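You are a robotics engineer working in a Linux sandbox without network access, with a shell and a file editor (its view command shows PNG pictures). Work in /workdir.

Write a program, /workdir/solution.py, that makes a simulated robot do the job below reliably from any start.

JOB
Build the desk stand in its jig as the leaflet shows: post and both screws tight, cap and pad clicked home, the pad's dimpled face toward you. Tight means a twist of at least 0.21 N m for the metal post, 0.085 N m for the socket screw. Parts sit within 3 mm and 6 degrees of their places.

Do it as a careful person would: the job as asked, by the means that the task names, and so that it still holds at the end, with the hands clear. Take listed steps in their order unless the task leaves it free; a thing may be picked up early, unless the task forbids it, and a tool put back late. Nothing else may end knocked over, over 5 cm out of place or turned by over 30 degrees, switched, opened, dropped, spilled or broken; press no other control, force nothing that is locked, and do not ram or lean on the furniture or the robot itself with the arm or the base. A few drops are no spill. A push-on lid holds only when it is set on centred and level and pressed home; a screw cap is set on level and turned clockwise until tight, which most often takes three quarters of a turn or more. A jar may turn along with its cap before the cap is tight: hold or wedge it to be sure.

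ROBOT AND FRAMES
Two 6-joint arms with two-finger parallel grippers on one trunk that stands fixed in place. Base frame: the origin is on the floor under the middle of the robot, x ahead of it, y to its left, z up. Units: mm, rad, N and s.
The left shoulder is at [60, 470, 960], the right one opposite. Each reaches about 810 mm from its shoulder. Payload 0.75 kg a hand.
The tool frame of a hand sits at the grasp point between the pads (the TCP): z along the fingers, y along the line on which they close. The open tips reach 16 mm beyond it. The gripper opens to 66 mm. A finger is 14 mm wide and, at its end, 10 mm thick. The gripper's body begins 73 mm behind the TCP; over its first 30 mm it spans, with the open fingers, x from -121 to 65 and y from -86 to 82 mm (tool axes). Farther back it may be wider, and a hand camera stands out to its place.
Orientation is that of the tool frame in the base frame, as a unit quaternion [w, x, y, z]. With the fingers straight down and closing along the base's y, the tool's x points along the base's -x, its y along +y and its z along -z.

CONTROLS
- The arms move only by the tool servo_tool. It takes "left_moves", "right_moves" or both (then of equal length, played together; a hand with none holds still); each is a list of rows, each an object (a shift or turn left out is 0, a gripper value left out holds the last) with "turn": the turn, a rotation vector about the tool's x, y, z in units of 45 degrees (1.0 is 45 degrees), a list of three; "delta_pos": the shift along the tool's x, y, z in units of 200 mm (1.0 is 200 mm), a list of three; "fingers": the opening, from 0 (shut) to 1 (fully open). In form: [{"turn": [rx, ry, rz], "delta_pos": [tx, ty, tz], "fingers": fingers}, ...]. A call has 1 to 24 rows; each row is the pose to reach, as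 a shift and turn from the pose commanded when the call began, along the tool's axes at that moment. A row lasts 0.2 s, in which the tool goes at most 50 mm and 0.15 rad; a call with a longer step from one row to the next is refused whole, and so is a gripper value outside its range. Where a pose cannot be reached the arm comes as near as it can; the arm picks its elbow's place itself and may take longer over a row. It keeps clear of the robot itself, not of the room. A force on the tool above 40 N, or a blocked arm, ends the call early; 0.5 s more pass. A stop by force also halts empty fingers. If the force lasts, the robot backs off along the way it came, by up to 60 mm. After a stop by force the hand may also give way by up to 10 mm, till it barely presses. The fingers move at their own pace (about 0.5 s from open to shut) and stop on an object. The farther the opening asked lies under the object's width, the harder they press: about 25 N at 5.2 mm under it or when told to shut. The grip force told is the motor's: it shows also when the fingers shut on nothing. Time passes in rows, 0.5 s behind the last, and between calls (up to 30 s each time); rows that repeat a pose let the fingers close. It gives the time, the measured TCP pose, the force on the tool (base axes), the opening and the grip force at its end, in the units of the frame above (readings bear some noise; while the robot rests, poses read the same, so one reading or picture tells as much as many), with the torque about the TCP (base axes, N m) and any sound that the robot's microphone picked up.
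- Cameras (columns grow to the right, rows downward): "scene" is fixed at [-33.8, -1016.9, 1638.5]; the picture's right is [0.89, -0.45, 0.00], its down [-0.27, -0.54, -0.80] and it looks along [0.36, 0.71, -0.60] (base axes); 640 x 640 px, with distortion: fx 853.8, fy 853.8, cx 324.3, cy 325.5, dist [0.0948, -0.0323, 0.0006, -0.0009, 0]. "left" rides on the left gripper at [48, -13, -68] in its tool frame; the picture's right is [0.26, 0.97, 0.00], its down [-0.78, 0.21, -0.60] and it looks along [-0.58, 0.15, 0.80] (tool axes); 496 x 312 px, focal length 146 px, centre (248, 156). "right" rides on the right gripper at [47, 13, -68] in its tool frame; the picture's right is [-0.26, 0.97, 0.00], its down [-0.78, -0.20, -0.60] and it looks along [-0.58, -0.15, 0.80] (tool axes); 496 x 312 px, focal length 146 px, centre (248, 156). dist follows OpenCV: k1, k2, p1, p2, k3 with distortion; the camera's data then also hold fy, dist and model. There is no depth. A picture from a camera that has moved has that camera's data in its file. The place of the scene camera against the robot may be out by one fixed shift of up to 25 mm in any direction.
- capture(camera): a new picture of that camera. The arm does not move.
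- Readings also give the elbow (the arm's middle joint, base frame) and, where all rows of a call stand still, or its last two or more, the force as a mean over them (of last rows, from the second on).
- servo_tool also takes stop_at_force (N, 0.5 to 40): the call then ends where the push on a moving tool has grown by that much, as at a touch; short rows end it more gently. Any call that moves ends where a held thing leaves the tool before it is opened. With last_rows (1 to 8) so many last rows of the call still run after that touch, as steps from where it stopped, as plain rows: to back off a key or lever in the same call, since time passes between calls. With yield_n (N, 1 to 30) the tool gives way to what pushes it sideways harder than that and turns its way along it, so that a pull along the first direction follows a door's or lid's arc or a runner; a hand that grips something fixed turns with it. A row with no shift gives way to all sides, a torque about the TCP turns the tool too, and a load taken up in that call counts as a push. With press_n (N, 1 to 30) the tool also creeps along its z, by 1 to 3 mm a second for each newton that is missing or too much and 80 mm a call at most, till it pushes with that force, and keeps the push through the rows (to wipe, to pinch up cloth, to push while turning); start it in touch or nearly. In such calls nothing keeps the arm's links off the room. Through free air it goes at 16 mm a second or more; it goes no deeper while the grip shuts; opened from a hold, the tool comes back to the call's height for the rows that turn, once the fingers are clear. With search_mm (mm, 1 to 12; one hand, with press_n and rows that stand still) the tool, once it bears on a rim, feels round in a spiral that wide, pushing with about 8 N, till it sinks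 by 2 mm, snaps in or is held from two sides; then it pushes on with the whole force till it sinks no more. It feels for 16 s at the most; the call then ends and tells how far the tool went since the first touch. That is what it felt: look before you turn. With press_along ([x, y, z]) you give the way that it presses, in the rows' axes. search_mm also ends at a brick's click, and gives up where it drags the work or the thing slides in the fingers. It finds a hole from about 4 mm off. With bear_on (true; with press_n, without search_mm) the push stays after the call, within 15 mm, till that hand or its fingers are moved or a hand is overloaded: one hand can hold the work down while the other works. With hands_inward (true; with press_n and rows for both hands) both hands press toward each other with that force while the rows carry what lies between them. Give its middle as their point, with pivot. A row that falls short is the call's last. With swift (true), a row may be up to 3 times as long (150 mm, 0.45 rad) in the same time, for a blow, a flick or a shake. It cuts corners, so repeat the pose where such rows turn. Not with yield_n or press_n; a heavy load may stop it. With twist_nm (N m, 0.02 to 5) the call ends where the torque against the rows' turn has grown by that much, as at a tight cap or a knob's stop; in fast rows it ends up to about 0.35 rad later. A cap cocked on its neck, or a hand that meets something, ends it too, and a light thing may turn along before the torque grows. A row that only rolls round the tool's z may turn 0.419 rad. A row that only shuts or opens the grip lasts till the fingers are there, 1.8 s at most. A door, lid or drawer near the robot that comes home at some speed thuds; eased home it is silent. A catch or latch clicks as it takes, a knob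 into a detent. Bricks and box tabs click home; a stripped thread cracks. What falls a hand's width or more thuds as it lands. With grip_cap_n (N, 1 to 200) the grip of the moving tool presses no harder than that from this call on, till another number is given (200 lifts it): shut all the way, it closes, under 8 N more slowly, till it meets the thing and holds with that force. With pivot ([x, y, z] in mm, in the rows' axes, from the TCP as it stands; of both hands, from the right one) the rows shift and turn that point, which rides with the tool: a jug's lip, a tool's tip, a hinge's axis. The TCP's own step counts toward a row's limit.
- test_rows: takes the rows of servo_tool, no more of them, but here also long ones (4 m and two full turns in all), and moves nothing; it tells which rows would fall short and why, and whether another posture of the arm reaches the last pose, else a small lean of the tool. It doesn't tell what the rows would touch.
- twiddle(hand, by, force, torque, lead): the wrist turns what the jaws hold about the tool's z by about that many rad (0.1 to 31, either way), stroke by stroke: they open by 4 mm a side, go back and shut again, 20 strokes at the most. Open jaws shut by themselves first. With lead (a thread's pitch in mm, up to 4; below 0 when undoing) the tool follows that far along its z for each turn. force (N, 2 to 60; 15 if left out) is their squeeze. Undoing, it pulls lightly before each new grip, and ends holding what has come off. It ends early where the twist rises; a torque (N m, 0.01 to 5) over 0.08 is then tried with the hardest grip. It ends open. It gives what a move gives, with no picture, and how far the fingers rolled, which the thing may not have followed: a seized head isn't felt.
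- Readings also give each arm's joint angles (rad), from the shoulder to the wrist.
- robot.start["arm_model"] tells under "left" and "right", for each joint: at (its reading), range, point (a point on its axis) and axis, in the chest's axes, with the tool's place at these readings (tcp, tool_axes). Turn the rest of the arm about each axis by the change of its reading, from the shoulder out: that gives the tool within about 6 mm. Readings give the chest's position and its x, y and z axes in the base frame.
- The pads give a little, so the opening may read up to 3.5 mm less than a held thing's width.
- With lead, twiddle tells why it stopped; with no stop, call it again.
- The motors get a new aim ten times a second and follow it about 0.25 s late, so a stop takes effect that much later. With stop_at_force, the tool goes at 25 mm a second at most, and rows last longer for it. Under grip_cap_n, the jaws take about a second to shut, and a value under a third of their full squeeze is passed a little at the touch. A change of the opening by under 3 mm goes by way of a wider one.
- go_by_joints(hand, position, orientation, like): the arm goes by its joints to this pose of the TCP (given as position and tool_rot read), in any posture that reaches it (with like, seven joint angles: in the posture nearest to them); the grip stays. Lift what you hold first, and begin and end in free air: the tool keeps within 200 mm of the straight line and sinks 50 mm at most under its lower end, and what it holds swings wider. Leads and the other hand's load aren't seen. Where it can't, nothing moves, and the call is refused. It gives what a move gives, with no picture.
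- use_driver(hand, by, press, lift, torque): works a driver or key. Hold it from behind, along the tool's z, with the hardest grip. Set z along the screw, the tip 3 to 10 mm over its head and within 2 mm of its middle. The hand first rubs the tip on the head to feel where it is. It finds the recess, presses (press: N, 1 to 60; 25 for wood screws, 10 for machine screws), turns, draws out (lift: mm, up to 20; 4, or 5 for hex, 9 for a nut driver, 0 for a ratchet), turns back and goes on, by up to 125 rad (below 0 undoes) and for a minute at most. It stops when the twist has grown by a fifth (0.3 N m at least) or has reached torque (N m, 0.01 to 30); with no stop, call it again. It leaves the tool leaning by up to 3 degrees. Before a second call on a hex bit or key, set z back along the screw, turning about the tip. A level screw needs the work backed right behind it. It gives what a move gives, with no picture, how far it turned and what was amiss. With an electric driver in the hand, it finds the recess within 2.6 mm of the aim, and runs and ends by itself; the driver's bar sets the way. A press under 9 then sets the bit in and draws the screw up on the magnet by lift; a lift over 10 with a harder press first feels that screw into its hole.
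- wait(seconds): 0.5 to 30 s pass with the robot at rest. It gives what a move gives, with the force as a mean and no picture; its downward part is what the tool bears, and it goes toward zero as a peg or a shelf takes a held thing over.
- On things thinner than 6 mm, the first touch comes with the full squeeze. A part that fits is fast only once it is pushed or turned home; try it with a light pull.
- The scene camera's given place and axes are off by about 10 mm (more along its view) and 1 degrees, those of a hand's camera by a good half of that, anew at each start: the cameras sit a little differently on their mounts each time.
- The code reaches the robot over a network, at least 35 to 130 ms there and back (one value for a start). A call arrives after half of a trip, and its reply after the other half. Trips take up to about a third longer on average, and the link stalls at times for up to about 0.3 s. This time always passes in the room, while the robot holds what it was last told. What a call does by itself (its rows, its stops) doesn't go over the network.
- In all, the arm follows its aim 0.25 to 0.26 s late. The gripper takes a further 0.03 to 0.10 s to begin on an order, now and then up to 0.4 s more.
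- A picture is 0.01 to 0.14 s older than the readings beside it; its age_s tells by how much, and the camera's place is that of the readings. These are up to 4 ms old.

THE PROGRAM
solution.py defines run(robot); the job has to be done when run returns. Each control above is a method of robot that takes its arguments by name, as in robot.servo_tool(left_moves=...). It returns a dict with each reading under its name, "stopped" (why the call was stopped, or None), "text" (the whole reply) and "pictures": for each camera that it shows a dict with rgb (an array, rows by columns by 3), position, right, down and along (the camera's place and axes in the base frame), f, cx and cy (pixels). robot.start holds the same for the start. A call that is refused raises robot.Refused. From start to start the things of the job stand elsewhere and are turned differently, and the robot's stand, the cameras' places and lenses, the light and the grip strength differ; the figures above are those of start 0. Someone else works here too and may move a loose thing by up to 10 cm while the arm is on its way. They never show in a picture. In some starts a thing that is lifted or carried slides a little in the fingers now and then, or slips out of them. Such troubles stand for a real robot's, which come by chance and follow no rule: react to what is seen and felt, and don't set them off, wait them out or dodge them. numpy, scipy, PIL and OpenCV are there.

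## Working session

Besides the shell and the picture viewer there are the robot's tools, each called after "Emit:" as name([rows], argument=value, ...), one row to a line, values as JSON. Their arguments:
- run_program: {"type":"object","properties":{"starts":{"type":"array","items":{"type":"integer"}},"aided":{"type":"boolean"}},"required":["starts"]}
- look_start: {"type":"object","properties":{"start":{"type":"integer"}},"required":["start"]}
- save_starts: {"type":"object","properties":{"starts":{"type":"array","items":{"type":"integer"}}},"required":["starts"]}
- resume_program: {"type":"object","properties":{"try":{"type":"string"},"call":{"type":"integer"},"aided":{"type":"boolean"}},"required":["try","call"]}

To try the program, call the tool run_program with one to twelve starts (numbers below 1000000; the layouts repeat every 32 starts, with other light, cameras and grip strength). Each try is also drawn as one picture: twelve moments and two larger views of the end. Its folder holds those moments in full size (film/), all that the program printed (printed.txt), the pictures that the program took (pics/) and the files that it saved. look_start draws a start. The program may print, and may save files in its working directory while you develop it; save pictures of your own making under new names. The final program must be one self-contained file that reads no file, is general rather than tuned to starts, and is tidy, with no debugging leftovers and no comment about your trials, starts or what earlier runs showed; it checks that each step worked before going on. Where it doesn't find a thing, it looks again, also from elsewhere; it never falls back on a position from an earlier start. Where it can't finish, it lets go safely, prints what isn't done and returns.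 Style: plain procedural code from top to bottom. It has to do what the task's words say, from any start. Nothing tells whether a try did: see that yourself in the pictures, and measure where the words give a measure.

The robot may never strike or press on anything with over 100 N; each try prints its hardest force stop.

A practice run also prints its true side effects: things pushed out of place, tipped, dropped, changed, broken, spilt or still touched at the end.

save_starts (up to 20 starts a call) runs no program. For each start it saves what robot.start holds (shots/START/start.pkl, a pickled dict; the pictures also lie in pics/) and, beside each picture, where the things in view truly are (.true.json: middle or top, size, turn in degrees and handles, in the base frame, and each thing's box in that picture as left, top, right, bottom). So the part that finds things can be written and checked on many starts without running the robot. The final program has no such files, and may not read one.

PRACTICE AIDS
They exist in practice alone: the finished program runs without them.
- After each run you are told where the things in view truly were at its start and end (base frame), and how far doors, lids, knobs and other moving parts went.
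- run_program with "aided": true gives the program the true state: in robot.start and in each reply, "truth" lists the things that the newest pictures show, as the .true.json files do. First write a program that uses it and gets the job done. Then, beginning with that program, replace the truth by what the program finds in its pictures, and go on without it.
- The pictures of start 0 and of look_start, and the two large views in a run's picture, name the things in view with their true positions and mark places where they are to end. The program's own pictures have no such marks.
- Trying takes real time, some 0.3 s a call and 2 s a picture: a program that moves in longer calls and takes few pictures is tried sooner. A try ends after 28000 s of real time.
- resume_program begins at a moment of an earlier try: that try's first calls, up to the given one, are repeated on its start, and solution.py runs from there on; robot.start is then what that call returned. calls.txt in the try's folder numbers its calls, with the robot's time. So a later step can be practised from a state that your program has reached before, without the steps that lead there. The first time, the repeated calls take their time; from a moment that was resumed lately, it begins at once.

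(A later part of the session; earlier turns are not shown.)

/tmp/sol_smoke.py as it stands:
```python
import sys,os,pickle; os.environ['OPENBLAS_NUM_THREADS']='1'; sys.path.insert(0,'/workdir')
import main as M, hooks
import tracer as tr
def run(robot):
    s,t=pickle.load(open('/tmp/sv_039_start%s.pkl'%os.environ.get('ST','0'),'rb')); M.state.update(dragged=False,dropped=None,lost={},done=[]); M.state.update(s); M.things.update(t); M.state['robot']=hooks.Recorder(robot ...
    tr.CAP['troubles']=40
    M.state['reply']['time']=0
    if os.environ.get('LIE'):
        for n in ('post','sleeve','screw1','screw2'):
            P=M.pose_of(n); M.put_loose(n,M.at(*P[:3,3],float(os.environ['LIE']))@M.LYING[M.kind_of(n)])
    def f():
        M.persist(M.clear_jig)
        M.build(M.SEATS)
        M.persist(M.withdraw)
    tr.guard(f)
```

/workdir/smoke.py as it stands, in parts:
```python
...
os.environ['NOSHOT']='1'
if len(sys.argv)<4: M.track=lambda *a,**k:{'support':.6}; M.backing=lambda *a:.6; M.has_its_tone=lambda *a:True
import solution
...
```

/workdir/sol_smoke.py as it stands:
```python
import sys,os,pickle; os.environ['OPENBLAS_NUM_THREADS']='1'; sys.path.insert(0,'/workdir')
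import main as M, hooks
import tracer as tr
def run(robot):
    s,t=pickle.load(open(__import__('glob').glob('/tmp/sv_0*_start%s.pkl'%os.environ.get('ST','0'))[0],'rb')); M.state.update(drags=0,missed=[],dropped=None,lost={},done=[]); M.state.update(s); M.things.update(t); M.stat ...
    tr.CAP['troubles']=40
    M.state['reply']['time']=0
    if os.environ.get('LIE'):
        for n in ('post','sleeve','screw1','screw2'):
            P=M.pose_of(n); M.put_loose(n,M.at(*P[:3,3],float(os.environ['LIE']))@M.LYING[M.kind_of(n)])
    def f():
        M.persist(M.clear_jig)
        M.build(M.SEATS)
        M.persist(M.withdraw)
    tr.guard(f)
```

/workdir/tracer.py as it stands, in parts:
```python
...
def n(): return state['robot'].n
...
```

```bash
cd /workdir; cat src/p2_filter.py src/p3_sight.py
```

```text
# ---------------------------------------------------------------- what is known, and how well

NAMES = ('jig', 'tray', 'board', 'rack', 'foot', 'weight1', 'weight2', 'dome', 'post', 'sleeve', 'collar', 'cap',
         'nylon1', 'nylon2', 'arm', 'cup1', 'cup2', 'screw1', 'screw2', 'holder', 'pad')
# The errors of an arm: joint offsets, play in the joints, sag (joint, link that loads it), the camera's seat.
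SAG = ((1, 0), (1, 1), (1, 2), (2, 1), (2, 2), (3, 2), (4, 2), (3, 3), (4, 3), (5, 3))
PLAY, DRIFT = .17 * DEG, .1 * DEG
ARM_SPREAD = np.r_[np.array([1.2, 1.2, 1.2, 2, 2, 2]) * DEG, [PLAY] * 6,
                   np.array([.6, .7, .4, .6, .5, 1.2, 1.2, .4, .4, .4]) * DEG, spread(5, 6.5, .5, .5)]
ARM_SIZE = len(ARM_SPREAD)
SLOT = {hand: i * ARM_SIZE + np.arange(ARM_SIZE) for i, hand in enumerate(HANDS)}
SLOT.update({name: 2 * ARM_SIZE + 6 * i + np.arange(6) for i, name in enumerate(NAMES)})
SIZE = 2 * ARM_SIZE + 6 * len(NAMES)

READING = spread(.07, .07, .05, .05)

state = {}
things = {}


def begin(robot):
    things.clear()
    state.clear()
    state.update(robot=robot, random=np.random.default_rng(0), built=[], done=[], command=dict.fromkeys(HANDS), mount={},
                 sounds='', lost={}, dropped=None, missed=[], drags=0, trim={hand: np.zeros(3) for hand in HANDS},
                 errors={hand: np.zeros(ARM_SIZE) for hand in HANDS}, joints={hand: np.zeros(6) for hand in HANDS},
                 cov=np.diag(np.r_[ARM_SPREAD, ARM_SPREAD, np.zeros(6 * len(NAMES))] ** 2))
    take_reply(robot.start)
    for hand in HANDS:
        tool = camera_reading(robot.start['pictures'][hand]) @ invert(MOUNT[hand])
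        state['mount'][hand] = frame(p=-apply(invert(tool), np.array(robot.start[hand + '_position']))) @ MOUNT[hand]


def camera_reading(picture):
    axes = np.array([picture['right'], picture['down'], picture['along']]).T
    return frame(Rotation.from_matrix(axes).as_matrix(), picture['position'])


def joints_at(hand, T, rough, deviation):
    """Joint angles that agree best with a pose reading and with rough angles."""
    q = rough
    for _ in range(2):
        F, axes, points, _ = chain(hand, q)
        J = np.c_[np.cross(axes, T[:3, 3] - points), axes].T / READING[:, None]
        miss = np.r_[T[:3, 3] - F[:3, 3], Rotation.from_matrix(T[:3, :3] @ F[:3, :3].T).as_rotvec()] / READING
        q = q + np.linalg.solve(J.T @ J + np.eye(6) / deviation ** 2, J.T @ miss + (rough - q) / deviation ** 2)
    return q


def take_reply(reply):
    state['reply'] = reply
    for hand in HANDS:
        T = frame(Rotation.from_quat(np.roll(reply[hand + '_tool_rot'], -1)).as_matrix(), reply[hand + '_position'])
        set_joints(hand, joints_at(hand, T, np.delete(reply[hand + '_joint angles'], 2), .04 * DEG))
    return reply


def gap_of(hand):
    return state['reply'][hand + '_finger_gap']


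def set_joints(hand, q):
    """Notes new joint readings. The play of each joint that moved is unknown again, and its offset drifts."""
    moved = abs(q - state['joints'][hand])
    kept = np.exp(-.25 * (moved / PLAY) ** 2)
    offsets, slots, cov = SLOT[hand][:6], SLOT[hand][6:12], state['cov']
    cov[offsets, offsets] += DRIFT ** 2 * np.minimum(moved + moved.mean(), 1)
    cov[slots] *= kept[:, None]
    cov[:, slots] *= kept
    cov[slots, slots] += PLAY ** 2 * (1 - kept ** 2)
    state['errors'][hand][6:12] *= kept
    state['joints'][hand] = q


def error_basis(hand, q):
    _, axes, _, links = chain(hand, q)
    moments = axes @ np.cross(UP, links).T
    basis = np.c_[np.eye(6), np.eye(6), np.zeros((6, len(SAG)))]
    for k, (joint, link) in enumerate(SAG):
        basis[joint, 12 + k] = moments[joint, link]
    return basis


def locate(name):
    """The true pose of a hand, a thing or the room (None), and how it hangs on the filter's state."""
    J = np.zeros((6, SIZE))
    if name is None:
        return np.eye(4), J
    if name in HANDS:
        q = state['joints'][name]
        basis = error_basis(name, q)
        T, axes, points, _ = chain(name, q + basis @ state['errors'][name][:-6])
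        J[:, SLOT[name][:-6]] = np.c_[np.cross(points, axes), axes].T @ basis
        return T, J
    T, J = locate(things[name]['on'])
    T = T @ things[name]['pose']
    J[:, SLOT[name]] = adjoint(T)
    return T, J


def pose_of(name):
    return pose_of(things[name]['on']) @ things[name]['pose'] if name in things else locate(name)[0]


def camera_seat(hand):
    d = state['errors'][hand][-6:]
    return frame(from_twist(d)[:3, :3] @ MOUNT[hand][:3, :3], MOUNT[hand][:3, 3] + d[:3])


def locate_camera(hand):
    T, J = locate(hand)
    seat = camera_seat(hand)
    J[:, SLOT[hand][-6:]] = adjoint(T @ frame(p=seat[:3, 3]))
    return T @ seat, J


def correct(J, information, twist):
    """Kalman step for a measured twist that hangs on the state by J."""
    PJ = state['cov'] @ J.T
    gain = PJ @ np.linalg.solve(np.eye(6) + information @ J @ PJ, information)
    change, cov = gain @ twist, state['cov'] - gain @ PJ.T
    state['cov'] = (cov + cov.T) / 2
    for hand in HANDS:
        state['errors'][hand] += change[SLOT[hand]]
    for name, thing in things.items():
        thing['pose'] = thing['pose'] @ from_twist(change[SLOT[name]])


def loosen(name, deviations, axes=np.eye(4)):
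    """Adds doubt to a thing's pose, given in axes that are placed in the thing's own frame."""
    A = adjoint(axes)
    state['cov'][np.ix_(SLOT[name], SLOT[name])] += A @ np.diag(deviations ** 2) @ A.T


def shift_doubt(name, pose, side, turn, height=.1):
    """The covariance of a loose thing that may have shifted and turned on the ground."""
    A = adjoint(frame(pose[:3, :3].T, BALL[kind_of(name)][0]))
    return A @ np.diag(spread(side, height, height, turn * (is_lying(pose) or kind_of(name) not in ROUND)) ** 2) @ A.T


def loosen_on_ground(name, side, turn, height=.1):
    state['cov'][np.ix_(SLOT[name], SLOT[name])] += shift_doubt(name, pose_of(name), side, turn, height)


def put(name, on, pose, deviations):
    """Starts a thing afresh at a pose on another one."""
    things[name] = {'on': on, 'pose': pose}
    state['cov'][SLOT[name]] = 0
    state['cov'][:, SLOT[name]] = 0
    loosen(name, deviations)


def put_loose(name, pose, height=.1):
    put(name, None, pose, np.zeros(6))
    loosen_on_ground(name, 3, 6, height)


def hand_over(name, on):
    """From now on the thing rides on another one, or on a hand, or on the room."""
    (T, J), (base, base_J) = locate(name), locate(on)
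    A = np.eye(SIZE)
    A[SLOT[name]] = adjoint(invert(T)) @ (J - base_J)
    state['cov'] = A @ state['cov'] @ A.T
    things[name] = {'on': on, 'pose': invert(base) @ T}


def pin(name, spot, base, place, deviations):
    """Tells the filter that a spot of a thing lies at a place of its base, within the deviations."""
    (T, J), (B, base_J) = locate(name), locate(base)
    T, B = T @ spot, B @ place
    correct(adjoint(invert(B)) @ (J - base_J), np.diag(deviations ** -2.), -to_twist(invert(B) @ T))


# ---------------------------------------------------------------- seeing

ANY_WAY = np.arange(0, 360, 7.5) * DEG
RING = np.c_[np.cos(ANY_WAY), np.sin(ANY_WAY), 0 * ANY_WAY]
TAB, FLANKS = (np.array([(x, y, 3.5) for x in (-aside, aside) for y in (-49, -53)]) for aside in (3, 9.5))
# Points on the parts that could be mistaken for what lies under them: whether they are light, and what share of them must show so.
MARKS = {'nylon': (8.8 * RING + 2 * UP, True, .87), 'dome': (23 * RING + 24 * UP, False, .7), 'foot': (TAB, False, .7)}


def project(view, points):
    """Pixels of points given in the camera's frame."""
    return view['f'] * points[..., :2] / np.maximum(points[..., 2:], 1) + view['centre']


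def sample(image, pixels, way=cv2.INTER_LINEAR):
    pixels = pixels.astype(np.float32)
    return cv2.remap(image, pixels[..., 0], pixels[..., 1], way, borderMode=cv2.BORDER_REPLICATE)


def finger_points(points, side, gap):
    return (points + [0, gap / 2, 0]) * [1, side, 1]


def view_from(hand, picture):
    """A picture made ready for matching: its gradients, its thin edges and the pixels free of the fingers."""
    view = {'hand': hand, 'rgb': picture['rgb'], 'gap': gap_of(hand), 'f': picture['f'],
            'centre': np.array([picture['cx'], picture['cy']]) - .5,
            'joints': joints_at(hand, camera_reading(picture) @ invert(state['mount'][hand]), state['joints'][hand], .07 * DEG)}
    smooth = cv2.GaussianBlur(255 * (picture['rgb'].astype(np.float32) / 255) ** .8, (0, 0), .7)
    gx, gy = cv2.Sobel(smooth, -1, 1, 0) / 8, cv2.Sobel(smooth, -1, 0, 1) / 8
    view['gradient'] = [(100 * g).astype(np.int16) for g in (gx, gy)]
    double = np.dstack([(gx * gx - gy * gy).mean(2), 2 * (gx * gy).mean(2)])
    strength, angle = np.hypot(double[..., 0], double[..., 1]) ** .5, np.arctan2(double[..., 1], double[..., 0]) / 2
    grid, step = np.dstack(np.mgrid[:angle.shape[0], :angle.shape[1]][::-1]), np.dstack([np.cos(angle), np.sin(angle)])
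    ridge = (strength > 2) & (strength >= sample(strength, grid + step)) & (strength >= sample(strength, grid - step))
    covered = np.zeros(angle.shape, np.uint8)
    for side in (-1, 1):
        for half in (FINGER_BLADE, FINGER_ROOT):
            hull = project(view, apply(invert(camera_seat(hand)), finger_points(half, side, view['gap'])))
            cv2.fillConvexPoly(covered, cv2.convexHull(hull.round().astype(np.int32)), 1)
    view['free'] = cv2.dilate(covered, np.ones((5, 5))) == 0
    view['edges'] = (double * (view['free'] * ridge / (strength * (strength + 8) + 1e-6))[..., None]).astype(np.float32)
    return view


def snapshot(hand):
    view = view_from(hand, state['robot'].capture(camera=hand)['pictures'][hand])
    set_joints(hand, view['joints'])
    return view


def finger_outline(view, seat):
    """Pixels along the clear edges of the open fingers, their outward normals, and which are the long ones."""
    pixels, normals, long = [], [], []
    for side in (-1, 1):
        near = side == SIDE[view['hand']]
        for k, edge in enumerate(FINGER_EDGES):
            if near and k == 3:
                continue
            a, b, inner = apply(invert(seat), finger_points(edge, side, view['gap']))
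            share = (.25 if near else .6) if k == 4 else 1
            line = project(view, a + np.outer(np.linspace(0, share, 16 if k else 4), b - a))
            normal = (line[-1] - line[0])[::-1] * [-1, 1] / np.linalg.norm(line[-1] - line[0])
            pixels.append(line)
            normals += [normal * np.sign(normal @ (line[0] - project(view, inner)))] * len(line)
            long += [k < 3] * len(line)
    return np.vstack(pixels), np.array(normals), np.array(long)


def seat_camera(view):
    """Finds how the camera sits on its hand from the outline of the fingers."""
    hand = view['hand']
    grey = cv2.GaussianBlur(view['rgb'].astype(np.float32).mean(2), (0, 0), .6)
    flat = cv2.GaussianBlur(np.clip(grey, 30, 90), (0, 0), 2)
    place = frame(p=MOUNT[hand][:3, 3])

    def outline(d):
        return finger_outline(view, place @ from_twist(d) @ invert(place) @ MOUNT[hand])

    def contrast(d):
        pixels, normals, long = outline(d)
        return (sample(flat, (pixels + 4 * normals)[None, long]) - sample(flat, (pixels - 4 * normals)[None, long])).mean()

    d = np.zeros(6)
    for step, n in ((4, 3), (2, 1), (1, 1)):
        d = max((d + np.r_[shift * step, 0, 0, 0] for shift in np.mgrid[-n:n + 1, -n:n + 1, -n:n + 1].reshape(3, -1).T), key=contrast)
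    prior = np.diag(ARM_SPREAD[-6:] ** -2.)
    for reach in (7, 5, 4, 3, 3, 2, 2):
        pixels, normals, _ = outline(d)
        steps = np.arange(-reach - 1, reach + 1.01, .25)
        profile = sample(grey, pixels[:, None] + steps[:, None] * normals[:, None])
        rise, steps = profile[:, 4:] - profile[:, :-4], steps[2:-2]
        merit = rise * (sample(grey, pixels[:, None] + (steps[:, None] - 3) * normals[:, None]) < 80)
        best = merit.argmax(1)
        peak = np.maximum(rise - rise[np.arange(len(best)), best, None] / 2, 0) * (abs(steps - steps[best, None]) < 2.1)
        offset = (peak * steps).sum(1) / (peak.sum(1) + 1e-9)
        inside = ((pixels > 5) & (pixels < np.array(grey.shape[::-1]) - 6)).all(1)
        weight = inside * (merit.max(1) > 12) / (1 + (3 * offset / reach) ** 2) ** 2
        H = np.array([((outline(d + 1e-4 * e)[0] - pixels) * normals).sum(1) / 1e-4 for e in np.eye(6)]).T
        information = H.T @ (H * weight[:, None])
        d = d + np.linalg.solve(information + prior, H.T @ (weight * offset) - prior @ d)
    state['errors'][hand][-6:] = d
    state['cov'][np.ix_(SLOT[hand][-6:], SLOT[hand][-6:])] = (
        np.linalg.inv(information + prior) + np.diag(spread(.3, .4, .1, .1) ** 2))


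def visible_edges(view, camera, name, pose, margin=2.):
    """The edge points of a thing that the view shows: points, their directions and their weights."""
    solids, (middle, radius) = SHAPES[kind_of(name)], BALL[kind_of(name)]
    seen = invert(camera) @ pose
    eye = invert(seen)[:3, 3]
    distance = np.linalg.norm(eye - middle)
    step = max(1.2, distance / 75, radius / 40)
    points, ways = edge_points(solids, eye, step)
    ahead = apply(seen, points)
    pixels = project(view, ahead)
    keep = (ahead[:, 2] > 20) & ((pixels > 4) & (pixels < np.array(view['free'].shape[::-1]) - 5)).all(1)
    keep[keep] = view['free'][tuple(pixels[keep].round().astype(int).T[::-1])]
    keep[keep] = ~hidden(solids, points[keep], eye, -.15)
    for other in things:
        if other != name and keep.any():
            into = invert(pose_of(other)) @ pose
            other_middle, other_radius = BALL[kind_of(other)]
            way = apply(invert(into), other_middle) - eye
            along = np.clip(way @ (middle - eye) / distance ** 2, 0, 1)
            if np.linalg.norm(way - along * (middle - eye)) < other_radius + radius:
                grow = margin if {things[other]['on'], things.get(name, {}).get('on')} & set(HANDS) else -.15
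                keep[keep] = ~hidden(SHAPES[kind_of(other)], apply(into, points[keep]), apply(into, eye), grow)
    points, ways = points[keep], ways[keep]
    length = np.linalg.norm(project(view, apply(seen, points + step * ways)) - pixels[keep], axis=1)
    return points, ways, np.minimum(length / 1.8, 1)


def edge_layout(view, seen, points, ways):
    """Pixels and normals of edge points, and how the pixels move with a twist of the thing."""
    ahead = apply(seen, points)
    pixels = project(view, ahead)
    lens = np.zeros((len(points), 2, 3))
    lens[:, 0, 0] = lens[:, 1, 1] = 1
    lens[:, :, 2] = -ahead[:, :2] / ahead[:, 2:]
    lens = (lens * view['f'] / ahead[:, 2, None, None]) @ seen[:3, :3]
    along = np.einsum('nij,nj->ni', lens, ways)
    normals = along[:, ::-1] * [-1, 1] / (np.linalg.norm(along, axis=1, keepdims=True) + 1e-9)
    return pixels, normals, np.concatenate([lens, np.cross(points[:, None], lens)], axis=2)


def doubled(normals):
    return np.stack([normals[..., 0] ** 2 - normals[..., 1] ** 2, 2 * normals[..., 0] * normals[..., 1]], axis=-1)


def widened(edges, blur):
    edges = cv2.GaussianBlur(edges, (0, 0), blur) * (2.5 * blur)
    return edges / np.maximum(1, np.hypot(edges[..., :1], edges[..., 1:]))


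def edge_offsets(view, pixels, normals, width):
    """How far along its normal the nearest fitting edge lies from each pixel, and how clear it is."""
    steps = np.arange(-np.ceil(5 * width + 2), np.ceil(5 * width + 2) + 1) / 2
    gx, gy = (sample(g, pixels[:, None] + steps[:, None] * normals[:, None], cv2.INTER_CUBIC) / 100 for g in view['gradient'])
    nx, ny = normals[:, 0, None, None], normals[:, 1, None, None]
    along, across = np.sqrt(((gx * nx + gy * ny) ** 2).mean(2)), np.sqrt(((gy * nx - gx * ny) ** 2).mean(2))
    middle = along[:, 1:-1]
    peak = (middle > along[:, :-2]) & (middle >= along[:, 2:]) & (across[:, 1:-1] < .6 * middle) & (middle > 2)
    merit = peak * middle / (middle + 20) * np.exp(-.5 * (steps[1:-1] / (width + .4)) ** 2)
    best, rows = merit.argmax(1), np.arange(len(pixels))
    a, b, c = (along[rows, best + k] for k in range(3))
    return steps[best + 1] + .25 * (a - c) / np.minimum(a - 2 * b + c, -1e-6), peak[rows, best] * b / (b + 8)


def search(view, seen, edges, cov):
    """The twist, within the doubt, that lays the edge points best on the picture's edges."""
    random = state['random']
    points, ways, weights = (e[::len(edges[0]) // 130 + 1] for e in edges)
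    pixels, normals, motion = edge_layout(view, seen, points, ways)
    values, vectors = np.linalg.eigh(cov)
    root = vectors * np.sqrt(np.maximum(values, 0))
    effect = np.einsum('ni,nij->nj', normals, motion) @ root * np.sqrt(weights / weights.sum())[:, None]
    _, sizes, basis = np.linalg.svd(effect, full_matrices=False)
    root, sizes = (root @ basis.T)[:, sizes > .5], sizes[sizes > .5]
    if not len(sizes):
        return np.zeros(6)
    count = int(np.clip(30 * np.prod(np.maximum(sizes, 1)), 200, 3000))
    trials = random.normal(0, 1.3, (count, len(sizes)))
    blur = np.clip(sizes[0] / 4, 1.2, 4)
    for _ in range(4):
        moved = pixels + (motion.reshape(-1, 6) @ root @ trials.T).T.reshape(len(trials), -1, 2)
        fit = (sample(widened(view['edges'], blur), moved) * doubled(normals)).sum(2) @ weights / weights.sum()
        best = trials[np.argsort(.004 * (trials ** 2).sum(1) - fit)[:24]]
        trials = np.vstack([best] + [best + random.normal(0, 1, best.shape) * np.minimum(.7 * blur / sizes, .6) for _ in range(14)])
        blur = max(.9, .65 * blur)
    return root @ best[0]


def contrast_of(view, seen, name):
    """How much a thing's silhouette differs in colour from the ring round it."""
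    mask = np.zeros(view['free'].shape, np.uint8)
    for solid in SHAPES[kind_of(name)]:
        cv2.fillConvexPoly(mask, cv2.convexHull(project(view, apply(seen, outline_of([solid]))).round().astype(np.int32)), 1)
    near, far = (cv2.dilate(mask, np.ones((size, size))) > 0 for size in (5, 11))
    inside, ring = view['rgb'][(mask > 0) & view['free']], view['rgb'][far & ~near & view['free']]
    if min(len(inside), len(ring)) < 8:
        return 0.
    usual = np.median(ring, axis=0)
    inside, ring = (np.clip(5 * abs(colours - usual).max(1) / (usual.max() + 40), 0, 1).mean() for colours in (inside, ring))
    return inside - ring


def match(view, camera, name, pose, cov):
    """Fits a thing's edges to a view. Gives the twist to the fit, its information, its support and its size."""
    edges = visible_edges(view, camera, name, pose)
    if edges[2].sum() < 8:
        return None
    twist = search(view, invert(camera) @ pose, edges, cov)
    points, ways, weights = visible_edges(view, camera, name, pose @ from_twist(twist))
    if weights.sum() < 8:
        return None
    for width in (1.1, .9, .7, .6, .6):
        pixels, normals, motion = edge_layout(view, invert(camera) @ pose @ from_twist(twist), points, ways)
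        offsets, clear = edge_offsets(view, pixels, normals, width)
        H = np.einsum('ni,nij->nj', normals, motion)
        weight = weights * clear / (1 + (offsets / (1.3 * width)) ** 2) ** 2
        information, pull = H.T @ (H * weight[:, None]), H.T @ (weight * (offsets + H @ twist))
        twist = cov @ np.linalg.solve(np.eye(6) + 4 * information @ cov, 4 * pull)
    support = (weights * clear * np.exp(-.5 * (offsets / .8) ** 2)).sum() / weights.sum()
    if name in SCREWS and pose[2, 3] < TABLE + 20:
        support += .5 * contrast_of(view, invert(camera) @ pose @ from_twist(twist), name) - .15
    measured = twist + np.linalg.solve(information + np.diag(spread(100, 100, 200, 200) ** -2.), pull - information @ twist)
    return {'twist': measured, 'fit': twist, 'information': information, 'support': support, 'size': weights.sum()}


def track(view, name, least=.25):
    """Refines a thing's pose, and the arm's errors, by a view. Gives the match, None where it isn't in view."""
    (camera, camera_J), (pose, J) = locate_camera(view['hand']), locate(name)
    middle, radius = BALL[kind_of(name)]
    way = apply(invert(pose), camera[:3, 3]) - middle
    distance = np.linalg.norm(way)
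    if distance > 25 * radius or distance > 450 + radius or apply(invert(camera) @ pose, middle)[2] < -radius:
        return None
    J = adjoint(invert(pose)) @ (J - camera_J)

    def slack(depth):
        """What the edge models themselves are good for: little doubt across the line of sight, more along it."""
        cov = np.diag(spread(.15 + distance / 600, .15 + distance / 600, 30 / radius, 20 / radius) ** 2)
        cov[:3, :3] += np.outer(way, way) * (depth * (.006 + .3 / (radius + 8))) ** 2
        return adjoint(frame(p=middle)) @ cov @ adjoint(frame(p=middle)).T

    depth = 3 if things[name]['on'] in HANDS else 1
    found = match(view, camera, name, pose, J @ state['cov'] @ J.T + slack(depth))
    if found and found['support'] > least:
        # A held part always shows from the same side, so more views tell nothing new about its distance.
        doubt = slack(15 if things[name].get('gauged') else depth)
        correct(J, np.linalg.solve(np.eye(6) + found['information'] @ doubt, found['information']), found['twist'])
        if name == 'foot' and name not in state['built'] and distance < 330:
            find_tab(view)
    return found


def support_of(view, name, least=.25):
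    found = track(view, name, least) if name in things else None
    return found['support'] if found else 0.


def greys_at(view, name, points):
    """How light a view is at points of a thing; not a number where the fingers, the thing or its base hide them."""
    camera, points = locate_camera(view['hand'])[0], apply(pose_of(name), points)
    pixels = project(view, apply(invert(camera), points))[None]
    shown = sample(np.pad(view['free'][1:-1, 1:-1], 1).astype(np.float32), pixels)[0] > .9
    for other, grow in ((name, 0), (things[name]['on'], .8)):
        if other in things:
            into = invert(pose_of(other))
            shown &= ~hidden(SHAPES[kind_of(other)], apply(into, points + .5 * UP), apply(into, camera[:3, 3]), grow)
    return np.where(shown, sample(view['rgb'], pixels)[0].mean(1), np.nan)


def find_tab(view):
    """Turns the foot to where a view shows its tab, dark between lighter flanks."""
    turns = np.arange(-180, 180, 1.) * DEG
    marks = np.vstack([apply(at(yaw=turn), np.vstack([TAB, FLANKS])) for turn in turns])
    greys = greys_at(view, 'foot', marks).reshape(len(turns), -1)
    tab, flank = greys[:, :len(TAB)].max(1), np.fmin.reduce(greys[:, len(TAB):], 1)
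    contrast = np.convolve(np.nan_to_num((flank - tab) / (flank + tab + 20)), np.ones(5) / 5, 'same')
    if contrast.max() > .2 and abs(turns[contrast.argmax()]) > 2.5 * DEG:
        things['foot']['pose'] = things['foot']['pose'] @ at(yaw=turns[contrast.argmax()])
        loosen('foot', spread(0, 0, 0, 1.5))


def has_its_tone(view, name, lenience=0.):
    """Whether the marks of a part show as light or as dark as they should."""
    if kind_of(name) not in MARKS:
        return True
    marks, light, share = MARKS[kind_of(name)]
    greys = greys_at(view, name, marks) / np.percentile(view['rgb'].mean(2)[view['free']], 90)
    return (greys > .53 if light else greys < .45).sum() > (share - lenience) * np.isfinite(greys).sum()


def track_all(view, name):
    """Tracks the fixtures, what is built and one more thing. Gives how well that one shows."""
    for other in (*FIXTURES, *state['built']):
        if other != name:
            support_of(view, other)
    return support_of(view, name)


def look(hand, name):
    return track_all(snapshot(hand), name)
```

```bash
cd /workdir; python - <<'EOF'
s=open('smoke.py').read()
s=s.replace("M.has_its_tone=lambda *a:True","M.has_its_tone=lambda v,n,*a,c=[0]:n[:3]!='nyl' or (c.append(0) or len(c)%5==0)")
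open('smoke.py','w').write(s)
EOF
cp sol_smoke.py solution.py; ST=12 python smoke.py 5000 1500; grep -c tamp /tmp/smoke/trace.txt; cp sol_full.py solution.py; cp main.py m054.py; cp -r src src_054
```

```text
[812] DRAGGED 1  
 33 s
6
```

Emit:
run_program(starts=[16,17,19,20,23,26,46,74,53,95], aided=true)

```text
start 16: the program ran to its end; ended at 2111 s after 1776 calls; force stops 0; side effects: none; picture: runs/054_start16/film.png
truly, at the start (base frame, mm): foot plate middle [365.0, 155.0, 776.0], turned -70.0 degrees; steel weight middle [525.0, 279.0, 769.0], turned -95.0 degrees; steel weight middle [516.0, 184.0, 769.0], turned -95.0 degrees; base dome middle [341.0, 301.0, 766.0], turned -65.0 degrees; grip sleeve middle [653.0, 266.0, 790.0], turned 4.0 degrees; arm collar middle [305.0, -275.0, 765.0], turned -87.0 degrees; swivel arm middle [424.0, -343.0, 766.0], turned 92.0 degrees; pad holder middle [343.0, -444.0, 766.0], turned -37.0 degrees; nylon washer middle [493.0, 88.0, 767.0], turned -84.0 degrees; brass cup washer middle [502.0, 3.0, 769.0], turned -84.0 degrees; nylon washer middle [498.0, 45.0, 767.0], turned -84.0 degrees; brass cup washer middle [507.0, -40.0, 769.0], turned -84.0 degrees; metal post middle [275.0, 43.0, 805.0], turned 35.0 degrees; post cap middle [480.0, -202.0, 757.0], turned 30.0 degrees; sample charging pad middle [550.0, -345.0, 820.0], turned -90.0 degrees; socket screw middle [583.0, 225.0, 759.0], turned 3.0 degrees
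truly, at the end (base frame, mm): foot plate middle [359.0, 5.0, 784.0], turned -90.0 degrees; base dome middle [366.0, 5.0, 778.0], turned -95.0 degrees; grip sleeve middle [365.0, 6.0, 835.0], turned -41.0 degrees; arm collar middle [366.0, -15.0, 892.0], turned -89.0 degrees; swivel arm middle [366.0, -88.0, 908.0], turned -91.0 degrees; pad holder middle [365.0, -150.0, 924.0], turned -90.0 degrees; brass cup washer middle [366.0, -44.0, 908.0], turned -108.0 degrees; nylon washer middle [365.0, -133.0, 907.0], turned -80.0 degrees; brass cup washer middle [365.0, -133.0, 925.0], turned -63.0 degrees; post cap middle [365.0, 5.0, 905.0], turned 74.0 degrees; sample charging pad middle [366.0, -166.0, 981.0], turned -90.0 degrees; socket screw middle [365.0, -133.0, 925.0], turned -86.0 degrees; socket screw middle [366.0, -44.0, 908.0], turned 4.0 degrees; bottom shell middle [335.0, -559.0, 771.0], turned 0.0 degrees; green test lead middle [376.0, 432.0, 752.0]; bottom shell middle [435.0, -559.0, 771.0], turned 0.0 degrees

start 17: the program ran to its end; ended at 2694 s after 1643 calls; force stops 0; side effects: none; picture: runs/054_start17/film.png
truly, at the start (base frame, mm): foot plate middle [369.0, 82.0, 776.0], turned -176.0 degrees; steel weight middle [519.0, 196.0, 769.0], turned -88.0 degrees; steel weight middle [522.0, 101.0, 769.0], turned -88.0 degrees; base dome middle [386.0, 212.0, 766.0], turned 173.0 degrees; grip sleeve middle [616.0, 188.0, 790.0], turned 170.0 degrees; arm collar middle [324.0, -362.0, 765.0], turned 49.0 degrees; swivel arm middle [450.0, -306.0, 766.0], turned -161.0 degrees; pad holder middle [391.0, -499.0, 766.0], turned 116.0 degrees; nylon washer middle [546.0, 0.0, 767.0], turned -91.0 degrees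; brass cup washer middle [545.0, -86.0, 769.0], turned -91.0 degrees; nylon washer middle [546.0, -43.0, 767.0], turned -91.0 degrees; brass cup washer middle [544.0, -129.0, 769.0], turned -91.0 degrees; metal post middle [440.0, -11.0, 805.0], turned 29.0 degrees; post cap middle [308.0, -523.0, 757.0], turned -68.0 degrees; sample charging pad middle [541.0, -454.0, 820.0], turned -95.0 degrees; socket screw middle [299.0, 59.0, 759.0], turned 126.0 degrees
truly, at the end (base frame, mm): foot plate middle [359.0, -95.0, 784.0], turned -89.0 degrees; base dome middle [366.0, -94.0, 778.0], turned 169.0 degrees; grip sleeve middle [366.0, -94.0, 835.0], turned 143.0 degrees; arm collar middle [365.0, -115.0, 892.0], turned -91.0 degrees; swivel arm middle [365.0, -188.0, 908.0], turned -90.0 degrees; pad holder middle [365.0, -249.0, 924.0], turned -89.0 degrees; brass cup washer middle [364.0, -144.0, 908.0], turned 96.0 degrees; brass cup washer middle [364.0, -233.0, 925.0], turned -60.0 degrees; metal post middle [365.0, -95.0, 850.0], turned 12.0 degrees; post cap middle [365.0, -95.0, 905.0], turned 10.0 degrees; sample charging pad middle [541.0, -454.0, 820.0], turned -95.0 degrees; socket screw middle [365.0, -144.0, 908.0], turned 101.0 degrees; socket screw middle [304.0, -259.0, 767.0], turned -155.0 degrees; fastener board middle [543.0, -107.0, 761.0], turned -90.0 degrees; weight board middle [520.0, 149.0, 761.0], turned -88.0 degrees; bottom shell middle [335.0, -659.0, 771.0], turned 0.0 degrees
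[1493] Trouble: the screw2 is not to be seen
[1616] Trouble: the screw2 is not to be seen
enough time 1643 15

start 19: the program ran to its end; ended at 550 s after 221 calls; force stops 1, the hardest at 50 N; side effects: none; picture: runs/054_start19/film.png
truly, at the start (base frame, mm): foot plate middle [331.0, 141.0, 776.0], turned 92.0 degrees; steel weight middle [442.0, 209.0, 769.0], turned -80.0 degrees; steel weight middle [459.0, 116.0, 769.0], turned -80.0 degrees; base dome middle [662.0, 180.0, 766.0], turned 92.0 degrees; grip sleeve middle [557.0, 161.0, 790.0], turned -9.0 degrees; arm collar middle [518.0, -290.0, 765.0], turned -118.0 degrees; swivel arm middle [288.0, -380.0, 766.0], turned -89.0 degrees; pad holder middle [414.0, -507.0, 766.0], turned -96.0 degrees; nylon washer middle [531.0, 30.0, 767.0], turned -86.0 degrees; brass cup washer middle [538.0, -56.0, 769.0], turned -86.0 degrees; nylon washer middle [535.0, -13.0, 767.0], turned -86.0 degrees; brass cup washer middle [541.0, -99.0, 769.0], turned -86.0 degrees; metal post middle [279.0, -110.0, 805.0], turned 163.0 degrees; post cap middle [393.0, -386.0, 757.0], turned -11.0 degrees; sample charging pad middle [550.0, -445.0, 820.0], turned -90.0 degrees; socket screw middle [332.0, -90.0, 767.0], turned 77.0 degrees
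truly, at the end (base frame, mm): foot plate middle [331.0, 141.0, 776.0], turned 92.0 degrees; steel weight middle [442.0, 209.0, 769.0], turned -80.0 degrees; steel weight middle [459.0, 116.0, 769.0], turned -80.0 degrees; base dome middle [662.0, 180.0, 766.0], turned 92.0 degrees; grip sleeve middle [557.0, 161.0, 790.0], turned -9.0 degrees; arm collar middle [518.0, -290.0, 765.0], turned -118.0 degrees; pad holder middle [414.0, -507.0, 766.0], turned -96.0 degrees; nylon washer middle [531.0, 30.0, 767.0], turned -86.0 degrees; brass cup washer middle [538.0, -56.0, 769.0], turned -86.0 degrees; nylon washer middle [535.0, -13.0, 767.0], turned -86.0 degrees; brass cup washer middle [541.0, -99.0, 769.0], turned -86.0 degrees; metal post middle [279.0, -110.0, 805.0], turned 163.0 degrees; post cap middle [393.0, -386.0, 757.0], turned -11.0 degrees; sample charging pad middle [550.0, -445.0, 820.0], turned -90.0 degrees; socket screw middle [332.0, -90.0, 767.0], turned 77.0 degrees; socket screw middle [570.0, -145.0, 765.0], turned 168.0 degrees
[95] Trouble: an arm was stopped
[172] Trouble: the left arm fell short
enough time 221 0

start 20: the program ran to its end; ended at 1930 s after 1637 calls; force stops 0; side effects: none; picture: runs/054_start20/film.png
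truly, at the start (base frame, mm): foot plate middle [356.0, 104.0, 776.0], turned 0.0 degrees; steel weight middle [522.0, 242.0, 769.0], turned -88.0 degrees; steel weight middle [525.0, 147.0, 769.0], turned -88.0 degrees; base dome middle [324.0, 241.0, 766.0], turned -98.0 degrees; grip sleeve middle [657.0, 214.0, 790.0], turned 80.0 degrees; arm collar middle [330.0, -341.0, 765.0], turned -79.0 degrees; swivel arm middle [389.0, -397.0, 766.0], turned -93.0 degrees; pad holder middle [462.0, -265.0, 766.0], turned 34.0 degrees; nylon washer middle [534.0, 48.0, 767.0], turned -97.0 degrees; brass cup washer middle [523.0, -37.0, 769.0], turned -97.0 degrees; nylon washer middle [528.0, 5.0, 767.0], turned -97.0 degrees; brass cup washer middle [517.0, -80.0, 769.0], turned -97.0 degrees; metal post middle [655.0, 132.0, 805.0], turned 111.0 degrees; post cap middle [300.0, -476.0, 757.0], turned -177.0 degrees; sample charging pad middle [532.0, -419.0, 820.0], turned -87.0 degrees; socket screw middle [567.0, -227.0, 759.0], turned -82.0 degrees
truly, at the end (base frame, mm): foot plate middle [360.0, -45.0, 784.0], turned -90.0 degrees; base dome middle [366.0, -46.0, 778.0], turned -113.0 degrees; grip sleeve middle [366.0, -45.0, 835.0], turned 50.0 degrees; arm collar middle [366.0, -66.0, 892.0], turned -89.0 degrees; swivel arm middle [366.0, -140.0, 908.0], turned -90.0 degrees; pad holder middle [365.0, -202.0, 924.0], turned -91.0 degrees; nylon washer middle [366.0, -96.0, 890.0], turned -103.0 degrees; brass cup washer middle [366.0, -96.0, 908.0], turned 133.0 degrees; brass cup washer middle [365.0, -185.0, 925.0], turned -63.0 degrees; post cap middle [366.0, -45.0, 905.0], turned -118.0 degrees; sample charging pad middle [365.0, -218.0, 981.0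], turned -90.0 degrees; socket screw middle [365.0, -185.0, 925.0], turned 129.0 degrees; socket screw middle [366.0, -95.0, 908.0], turned 136.0 degrees; blue test lead middle [376.0, 470.0, 752.0]; bottom shell middle [335.0, -609.0, 771.0], turned 0.0 degrees; green test lead middle [376.0, 382.0, 752.0]

start 23: the program ran to its end; ended at 2007 s after 1578 calls; force stops 0; side effects: none; picture: runs/054_start23/film.png
truly, at the start (base frame, mm): foot plate middle [383.0, 204.0, 776.0], turned -74.0 degrees; steel weight middle [527.0, 328.0, 769.0], turned -102.0 degrees; steel weight middle [507.0, 235.0, 769.0], turned -102.0 degrees; base dome middle [377.0, 366.0, 766.0], turned 5.0 degrees; grip sleeve middle [687.0, 262.0, 790.0], turned -112.0 degrees; arm collar middle [475.0, -145.0, 765.0], turned 41.0 degrees; swivel arm middle [389.0, -267.0, 766.0], turned -74.0 degrees; pad holder middle [374.0, -405.0, 766.0], turned -148.0 degrees; nylon washer middle [520.0, 155.0, 767.0], turned -90.0 degrees; brass cup washer middle [520.0, 69.0, 769.0], turned -90.0 degrees; nylon washer middle [520.0, 112.0, 767.0], turned -90.0 degrees; brass cup washer middle [520.0, 26.0, 769.0], turned -90.0 degrees; metal post middle [670.0, 385.0, 805.0], turned 16.0 degrees; post cap middle [288.0, -266.0, 757.0], turned -175.0 degrees; sample charging pad middle [550.0, -295.0, 820.0], turned -90.0 degrees; socket screw middle [307.0, -178.0, 759.0], turned -162.0 degrees
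truly, at the end (base frame, mm): foot plate middle [359.0, 55.0, 784.0], turned -90.0 degrees; base dome middle [365.0, 55.0, 778.0], turned -28.0 degrees; swivel arm middle [366.0, -39.0, 908.0], turned -91.0 degrees; pad holder middle [365.0, -101.0, 924.0], turned -90.0 degrees; nylon washer middle [365.0, -83.0, 907.0], turned -108.0 degrees; brass cup washer middle [365.0, -84.0, 925.0], turned -104.0 degrees; sample charging pad middle [365.0, -117.0, 981.0], turned -90.0 degrees; bottom shell middle [335.0, -509.0, 771.0], turned 0.0 degrees; green test lead middle [376.0, 482.0, 752.0]; bottom shell middle [435.0, -509.0, 771.0], turned 0.0 degrees; blue test lead middle [376.0, 570.0, 752.0]; shell board middle [435.0, -503.0, 758.0], turned -90.0 degrees; purple test lead middle [376.0, 658.0, 752.0]; green wide plug middle [487.0, 502.0, 754.0], turned -90.0 degrees; green small plug middle [488.0, 462.0, 753.0], turned -90.0 degrees; blue small plug middle [488.0, 550.0, 753.0], turned -90.0 degrees

start 26: the program ran to its end; ended at 2275 s after 1880 calls; force stops 0; side effects: none; picture: runs/054_start26/film.png
truly, at the start (base frame, mm): foot plate middle [360.0, 90.0, 776.0], turned 95.0 degrees; steel weight middle [481.0, 191.0, 769.0], turned -89.0 degrees; steel weight middle [482.0, 96.0, 769.0], turned -89.0 degrees; base dome middle [366.0, 284.0, 766.0], turned 74.0 degrees; grip sleeve middle [745.0, 172.0, 790.0], turned -110.0 degrees; arm collar middle [334.0, -280.0, 765.0], turned 107.0 degrees; swivel arm middle [403.0, -362.0, 766.0], turned -93.0 degrees; pad holder middle [599.0, -235.0, 766.0], turned 76.0 degrees; nylon washer middle [570.0, 55.0, 767.0], turned -90.0 degrees; brass cup washer middle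 [570.0, -31.0, 769.0], turned -90.0 degrees; nylon washer middle [570.0, 12.0, 767.0], turned -90.0 degrees; brass cup washer middle [570.0, -74.0, 769.0], turned -90.0 degrees; metal post middle [630.0, 186.0, 805.0], turned -47.0 degrees; post cap middle [356.0, -490.0, 757.0], turned -91.0 degrees; sample charging pad middle [587.0, -392.0, 820.0], turned -86.0 degrees; socket screw middle [526.0, -249.0, 759.0], turned -12.0 degrees
truly, at the end (base frame, mm): foot plate middle [409.0, -45.0, 784.0], turned -90.0 degrees; base dome middle [415.0, -45.0, 778.0], turned 45.0 degrees; grip sleeve middle [415.0, -44.0, 835.0], turned 129.0 degrees; arm collar middle [415.0, -65.0, 892.0], turned -89.0 degrees; swivel arm middle [416.0, -138.0, 908.0], turned -90.0 degrees; pad holder middle [415.0, -199.0, 924.0], turned -90.0 degrees; nylon washer middle [416.0, -94.0, 890.0], turned -81.0 degrees; brass cup washer middle [415.0, -95.0, 908.0], turned 168.0 degrees; nylon washer middle [416.0, -182.0, 907.0], turned -90.0 degrees; brass cup washer middle [415.0, -182.0, 925.0], turned 116.0 degrees; post cap middle [415.0, -45.0, 904.0], turned -41.0 degrees; sample charging pad middle [416.0, -216.0, 981.0], turned -90.0 degrees; socket screw middle [415.0, -182.0, 925.0], turned 3.0 degrees; socket screw middle [416.0, -94.0, 908.0], turned 125.0 degrees; bottom shell middle [385.0, -609.0, 771.0], turned 0.0 degrees; blue test lead middle [426.0, 470.0, 752.0]

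start 46: the program ran to its end; ended at 951 s after 632 calls; force stops 2, the hardest at 49 N; side effects: none; picture: runs/054_start46/film.png
truly, at the start (base frame, mm): foot plate middle [399.0, 103.0, 776.0], turned -70.0 degrees; steel weight middle [530.0, 259.0, 769.0], turned -81.0 degrees; steel weight middle [545.0, 165.0, 769.0], turned -81.0 degrees; base dome middle [388.0, 231.0, 766.0], turned -88.0 degrees; grip sleeve middle [685.0, 111.0, 790.0], turned -142.0 degrees; arm collar middle [389.0, -361.0, 765.0], turned -146.0 degrees; swivel arm middle [474.0, -337.0, 766.0], turned -92.0 degrees; pad holder middle [535.0, -246.0, 766.0], turned 71.0 degrees; nylon washer middle [553.0, 44.0, 767.0], turned -97.0 degrees; brass cup washer middle [543.0, -41.0, 769.0], turned -97.0 degrees; nylon washer middle [548.0, 1.0, 767.0], turned -97.0 degrees; brass cup washer middle [537.0, -84.0, 769.0], turned -97.0 degrees; metal post middle [365.0, 312.0, 805.0], turned -91.0 degrees; post cap middle [395.0, -471.0, 757.0], turned 13.0 degrees; sample charging pad middle [600.0, -395.0, 820.0], turned -90.0 degrees; socket screw middle [424.0, -101.0, 767.0], turned 130.0 degrees
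truly, at the end (base frame, mm): foot plate middle [409.0, -46.0, 784.0], turned -91.0 degrees; base dome middle [415.0, -45.0, 778.0], turned 151.0 degrees; grip sleeve middle [685.0, 111.0, 790.0], turned -142.0 degrees; arm collar middle [389.0, -361.0, 765.0], turned -146.0 degrees; swivel arm middle [474.0, -337.0, 766.0], turned -92.0 degrees; pad holder middle [535.0, -246.0, 766.0], turned 71.0 degrees; nylon washer middle [553.0, 44.0, 767.0], turned -97.0 degrees; brass cup washer middle [543.0, -41.0, 769.0], turned -97.0 degrees; nylon washer middle [548.0, 1.0, 767.0], turned -97.0 degrees; brass cup washer middle [537.0, -84.0, 769.0], turned -97.0 degrees; metal post middle [415.0, -46.0, 850.0], turned -140.0 degrees; post cap middle [395.0, -471.0, 757.0], turned 13.0 degrees; sample charging pad middle [600.0, -395.0, 820.0], turned -90.0 degrees; socket screw middle [329.0, -455.0, 759.0], turned 25.0 degrees; socket screw middle [618.0, 27.0, 759.0], turned 97.0 degrees; bottom shell middle [365.0, -604.0, 771.0], turned -1.0 degrees
[554] Trouble: an arm was stopped
[584] Trouble: the fingers missed the sleeve
[599] Trouble: an arm was stopped
[610] Trouble: the right arm fell short
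[619] Trouble: the right arm fell short
[628] Trouble: the right arm fell short
[628] Not done: sleeve, collar, cap, nylon1, arm, cup1, nylon2, screw1, holder, cup2, screw2, pad

start 74: the program ran to its end; ended at 415 s after 166 calls; force stops 6, the hardest at 54 N; side effects: none; picture: runs/054_start74/film.png
truly, at the start (base frame, mm): foot plate middle [405.0, 108.0, 776.0], turned -74.0 degrees; steel weight middle [522.0, 235.0, 769.0], turned -86.0 degrees; steel weight middle [528.0, 140.0, 769.0], turned -86.0 degrees; base dome middle [404.0, 269.0, 766.0], turned -99.0 degrees; grip sleeve middle [652.0, 262.0, 790.0], turned 140.0 degrees; arm collar middle [351.0, -291.0, 765.0], turned -36.0 degrees; swivel arm middle [445.0, -382.0, 766.0], turned -93.0 degrees; pad holder middle [574.0, -255.0, 766.0], turned -166.0 degrees; nylon washer middle [572.0, 58.0, 767.0], turned -97.0 degrees; brass cup washer middle [561.0, -27.0, 769.0], turned -97.0 degrees; nylon washer middle [567.0, 16.0, 767.0], turned -97.0 degrees; brass cup washer middle [556.0, -70.0, 769.0], turned -97.0 degrees; metal post middle [611.0, 174.0, 805.0], turned -154.0 degrees; post cap middle [369.0, -484.0, 757.0], turned 93.0 degrees; sample charging pad middle [587.0, -409.0, 820.0], turned -93.0 degrees; socket screw middle [321.0, 28.0, 759.0], turned 26.0 degrees
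truly, at the end (base frame, mm): foot plate middle [405.0, 108.0, 776.0], turned -74.0 degrees; steel weight middle [522.0, 235.0, 769.0], turned -86.0 degrees; base dome middle [404.0, 269.0, 766.0], turned -99.0 degrees; grip sleeve middle [652.0, 262.0, 790.0], turned 140.0 degrees; arm collar middle [351.0, -291.0, 765.0], turned -36.0 degrees; swivel arm middle [445.0, -382.0, 766.0], turned -93.0 degrees; pad holder middle [574.0, -255.0, 766.0], turned -166.0 degrees; nylon washer middle [572.0, 58.0, 767.0], turned -97.0 degrees; brass cup washer middle [561.0, -27.0, 769.0], turned -97.0 degrees; nylon washer middle [567.0, 16.0, 767.0], turned -97.0 degrees; metal post middle [611.0, 174.0, 805.0], turned -154.0 degrees; post cap middle [369.0, -484.0, 757.0], turned 93.0 degrees; sample charging pad middle [587.0, -409.0, 820.0], turned -93.0 degrees; socket screw middle [321.0, 28.0, 759.0], turned 26.0 degrees; socket screw middle [446.0, -190.0, 767.0], turned 34.0 degrees; bottom shell middle [385.0, -609.0, 771.0], turned 0.0 degrees
[76] Trouble: an arm was stopped
[93] Trouble: an arm was stopped
[110] Trouble: an arm was stopped
[127] Trouble: an arm was stopped
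[144] Trouble: an arm was stopped
[161] Trouble: an arm was stopped
[161] Not done: foot, weight1, weight2, dome, post, sleeve, collar, cap, nylon1, arm, cup1, nylon2, screw1, holder, cup2, screw2, pad

start 53: the program ran to its end; ended at 1502 s after 1157 calls; force stops 0; side effects: ds screw2 is still touched; picture: runs/054_start53/film.png
truly, at the start (base frame, mm): foot plate middle [350.0, 236.0, 776.0], turned -79.0 degrees; steel weight middle [492.0, 329.0, 769.0], turned -91.0 degrees; steel weight middle [490.0, 234.0, 769.0], turned -91.0 degrees; base dome middle [374.0, 389.0, 766.0], turned 72.0 degrees; grip sleeve middle [625.0, 396.0, 790.0], turned -42.0 degrees; arm collar middle [283.0, -145.0, 765.0], turned 76.0 degrees; swivel arm middle [412.0, -236.0, 766.0], turned 96.0 degrees; pad holder middle [332.0, -394.0, 766.0], turned -130.0 degrees; nylon washer middle [517.0, 91.0, 767.0], turned -92.0 degrees; brass cup washer middle [514.0, 5.0, 769.0], turned -92.0 degrees; nylon washer middle [515.0, 48.0, 767.0], turned -92.0 degrees; brass cup washer middle [512.0, -38.0, 769.0], turned -92.0 degrees; metal post middle [452.0, 155.0, 805.0], turned 92.0 degrees; post cap middle [309.0, -276.0, 757.0], turned -96.0 degrees; sample charging pad middle [559.0, -329.0, 820.0], turned -83.0 degrees; socket screw middle [361.0, 62.0, 767.0], turned 21.0 degrees
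truly, at the end (base frame, mm): foot plate middle [359.0, 56.0, 784.0], turned -89.0 degrees; base dome middle [365.0, 56.0, 778.0], turned 40.0 degrees; grip sleeve middle [365.0, 55.0, 835.0], turned -101.0 degrees; arm collar middle [366.0, 35.0, 891.0], turned -86.0 degrees; swivel arm middle [366.0, -39.0, 907.0], turned -92.0 degrees; pad holder middle [332.0, -394.0, 766.0], turned -130.0 degrees; brass cup washer middle [367.0, 4.0, 906.0], turned -102.0 degrees; nylon washer middle [365.0, -84.0, 908.0], turned -119.0 degrees; brass cup washer middle [511.0, -36.0, 769.0], turned -91.0 degrees; post cap middle [365.0, 55.0, 906.0], turned 140.0 degrees; sample charging pad middle [559.0, -329.0, 820.0], turned -83.0 degrees; socket screw middle [278.0, 133.0, 759.0], turned 51.0 degrees; socket screw middle [368.0, 4.0, 910.0], turned -91.0 degrees; fastener board middle [512.0, -12.0, 761.0], turned -91.0 degrees; green test lead middle [376.0, 482.0, 752.0]; blue test lead middle [376.0, 570.0, 752.0]
[151] Trouble: the weight1 slipped out
[1052] Trouble: the fingers missed the screw1
[1073] Trouble: the fingers missed the screw1
[1094] Trouble: the fingers missed the screw1
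[1115] Trouble: the fingers missed the screw1
[1136] Trouble: the fingers missed the screw1
[1157] Trouble: the fingers missed the screw1
[1157] Not done: screw1, holder, cup2, screw2, pad
enough troubles 1157 12

start 95: the program ran to its end; ended at 1406 s after 904 calls; force stops 0; side effects: none; picture: runs/054_start95/film.png
truly, at the start (base frame, mm): foot plate middle [366.0, 197.0, 776.0], turned -90.0 degrees; steel weight middle [492.0, 271.0, 769.0], turned -91.0 degrees; steel weight middle [490.0, 176.0, 769.0], turned -91.0 degrees; base dome middle [359.0, 318.0, 766.0], turned 24.0 degrees; grip sleeve middle [534.0, 357.0, 790.0], turned 86.0 degrees; arm collar middle [319.0, -339.0, 765.0], turned 22.0 degrees; swivel arm middle [416.0, -280.0, 766.0], turned -92.0 degrees; pad holder middle [506.0, -205.0, 766.0], turned -87.0 degrees; nylon washer middle [527.0, 74.0, 767.0], turned -95.0 degrees; brass cup washer middle [519.0, -12.0, 769.0], turned -95.0 degrees; nylon washer middle [523.0, 31.0, 767.0], turned -95.0 degrees; brass cup washer middle [515.0, -55.0, 769.0], turned -95.0 degrees; metal post middle [602.0, 223.0, 805.0], turned 29.0 degrees; post cap middle [325.0, -443.0, 757.0], turned -40.0 degrees; sample charging pad middle [548.0, -355.0, 820.0], turned -93.0 degrees; socket screw middle [382.0, -60.0, 767.0], turned 105.0 degrees
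truly, at the end (base frame, mm): foot plate middle [359.0, 5.0, 784.0], turned -91.0 degrees; base dome middle [365.0, 5.0, 778.0], turned 5.0 degrees; grip sleeve middle [365.0, 5.0, 835.0], turned 42.0 degrees; arm collar middle [366.0, -16.0, 892.0], turned -89.0 degrees; swivel arm middle [371.0, -244.0, 762.0], turned -29.0 degrees; pad holder middle [506.0, -205.0, 766.0], turned -87.0 degrees; nylon washer middle [366.0, -46.0, 890.0], turned -105.0 degrees; brass cup washer middle [519.0, -11.0, 769.0], turned -95.0 degrees; nylon washer middle [523.0, 32.0, 767.0], turned -95.0 degrees; brass cup washer middle [515.0, -54.0, 769.0], turned -95.0 degrees; metal post middle [365.0, 5.0, 850.0], turned -32.0 degrees; post cap middle [365.0, 5.0, 905.0], turned 19.0 degrees; sample charging pad middle [548.0, -355.0, 820.0], turned -93.0 degrees; socket screw middle [275.0, -434.0, 754.0], turned -84.0 degrees; socket screw middle [616.0, -327.0, 759.0], turned -151.0 degrees; fastener board middle [517.0, -30.0, 761.0], turned -95.0 degrees
[696] Trouble: the arm slipped out
[807] Trouble: the arm is not to be seen
enough time 904 9
```

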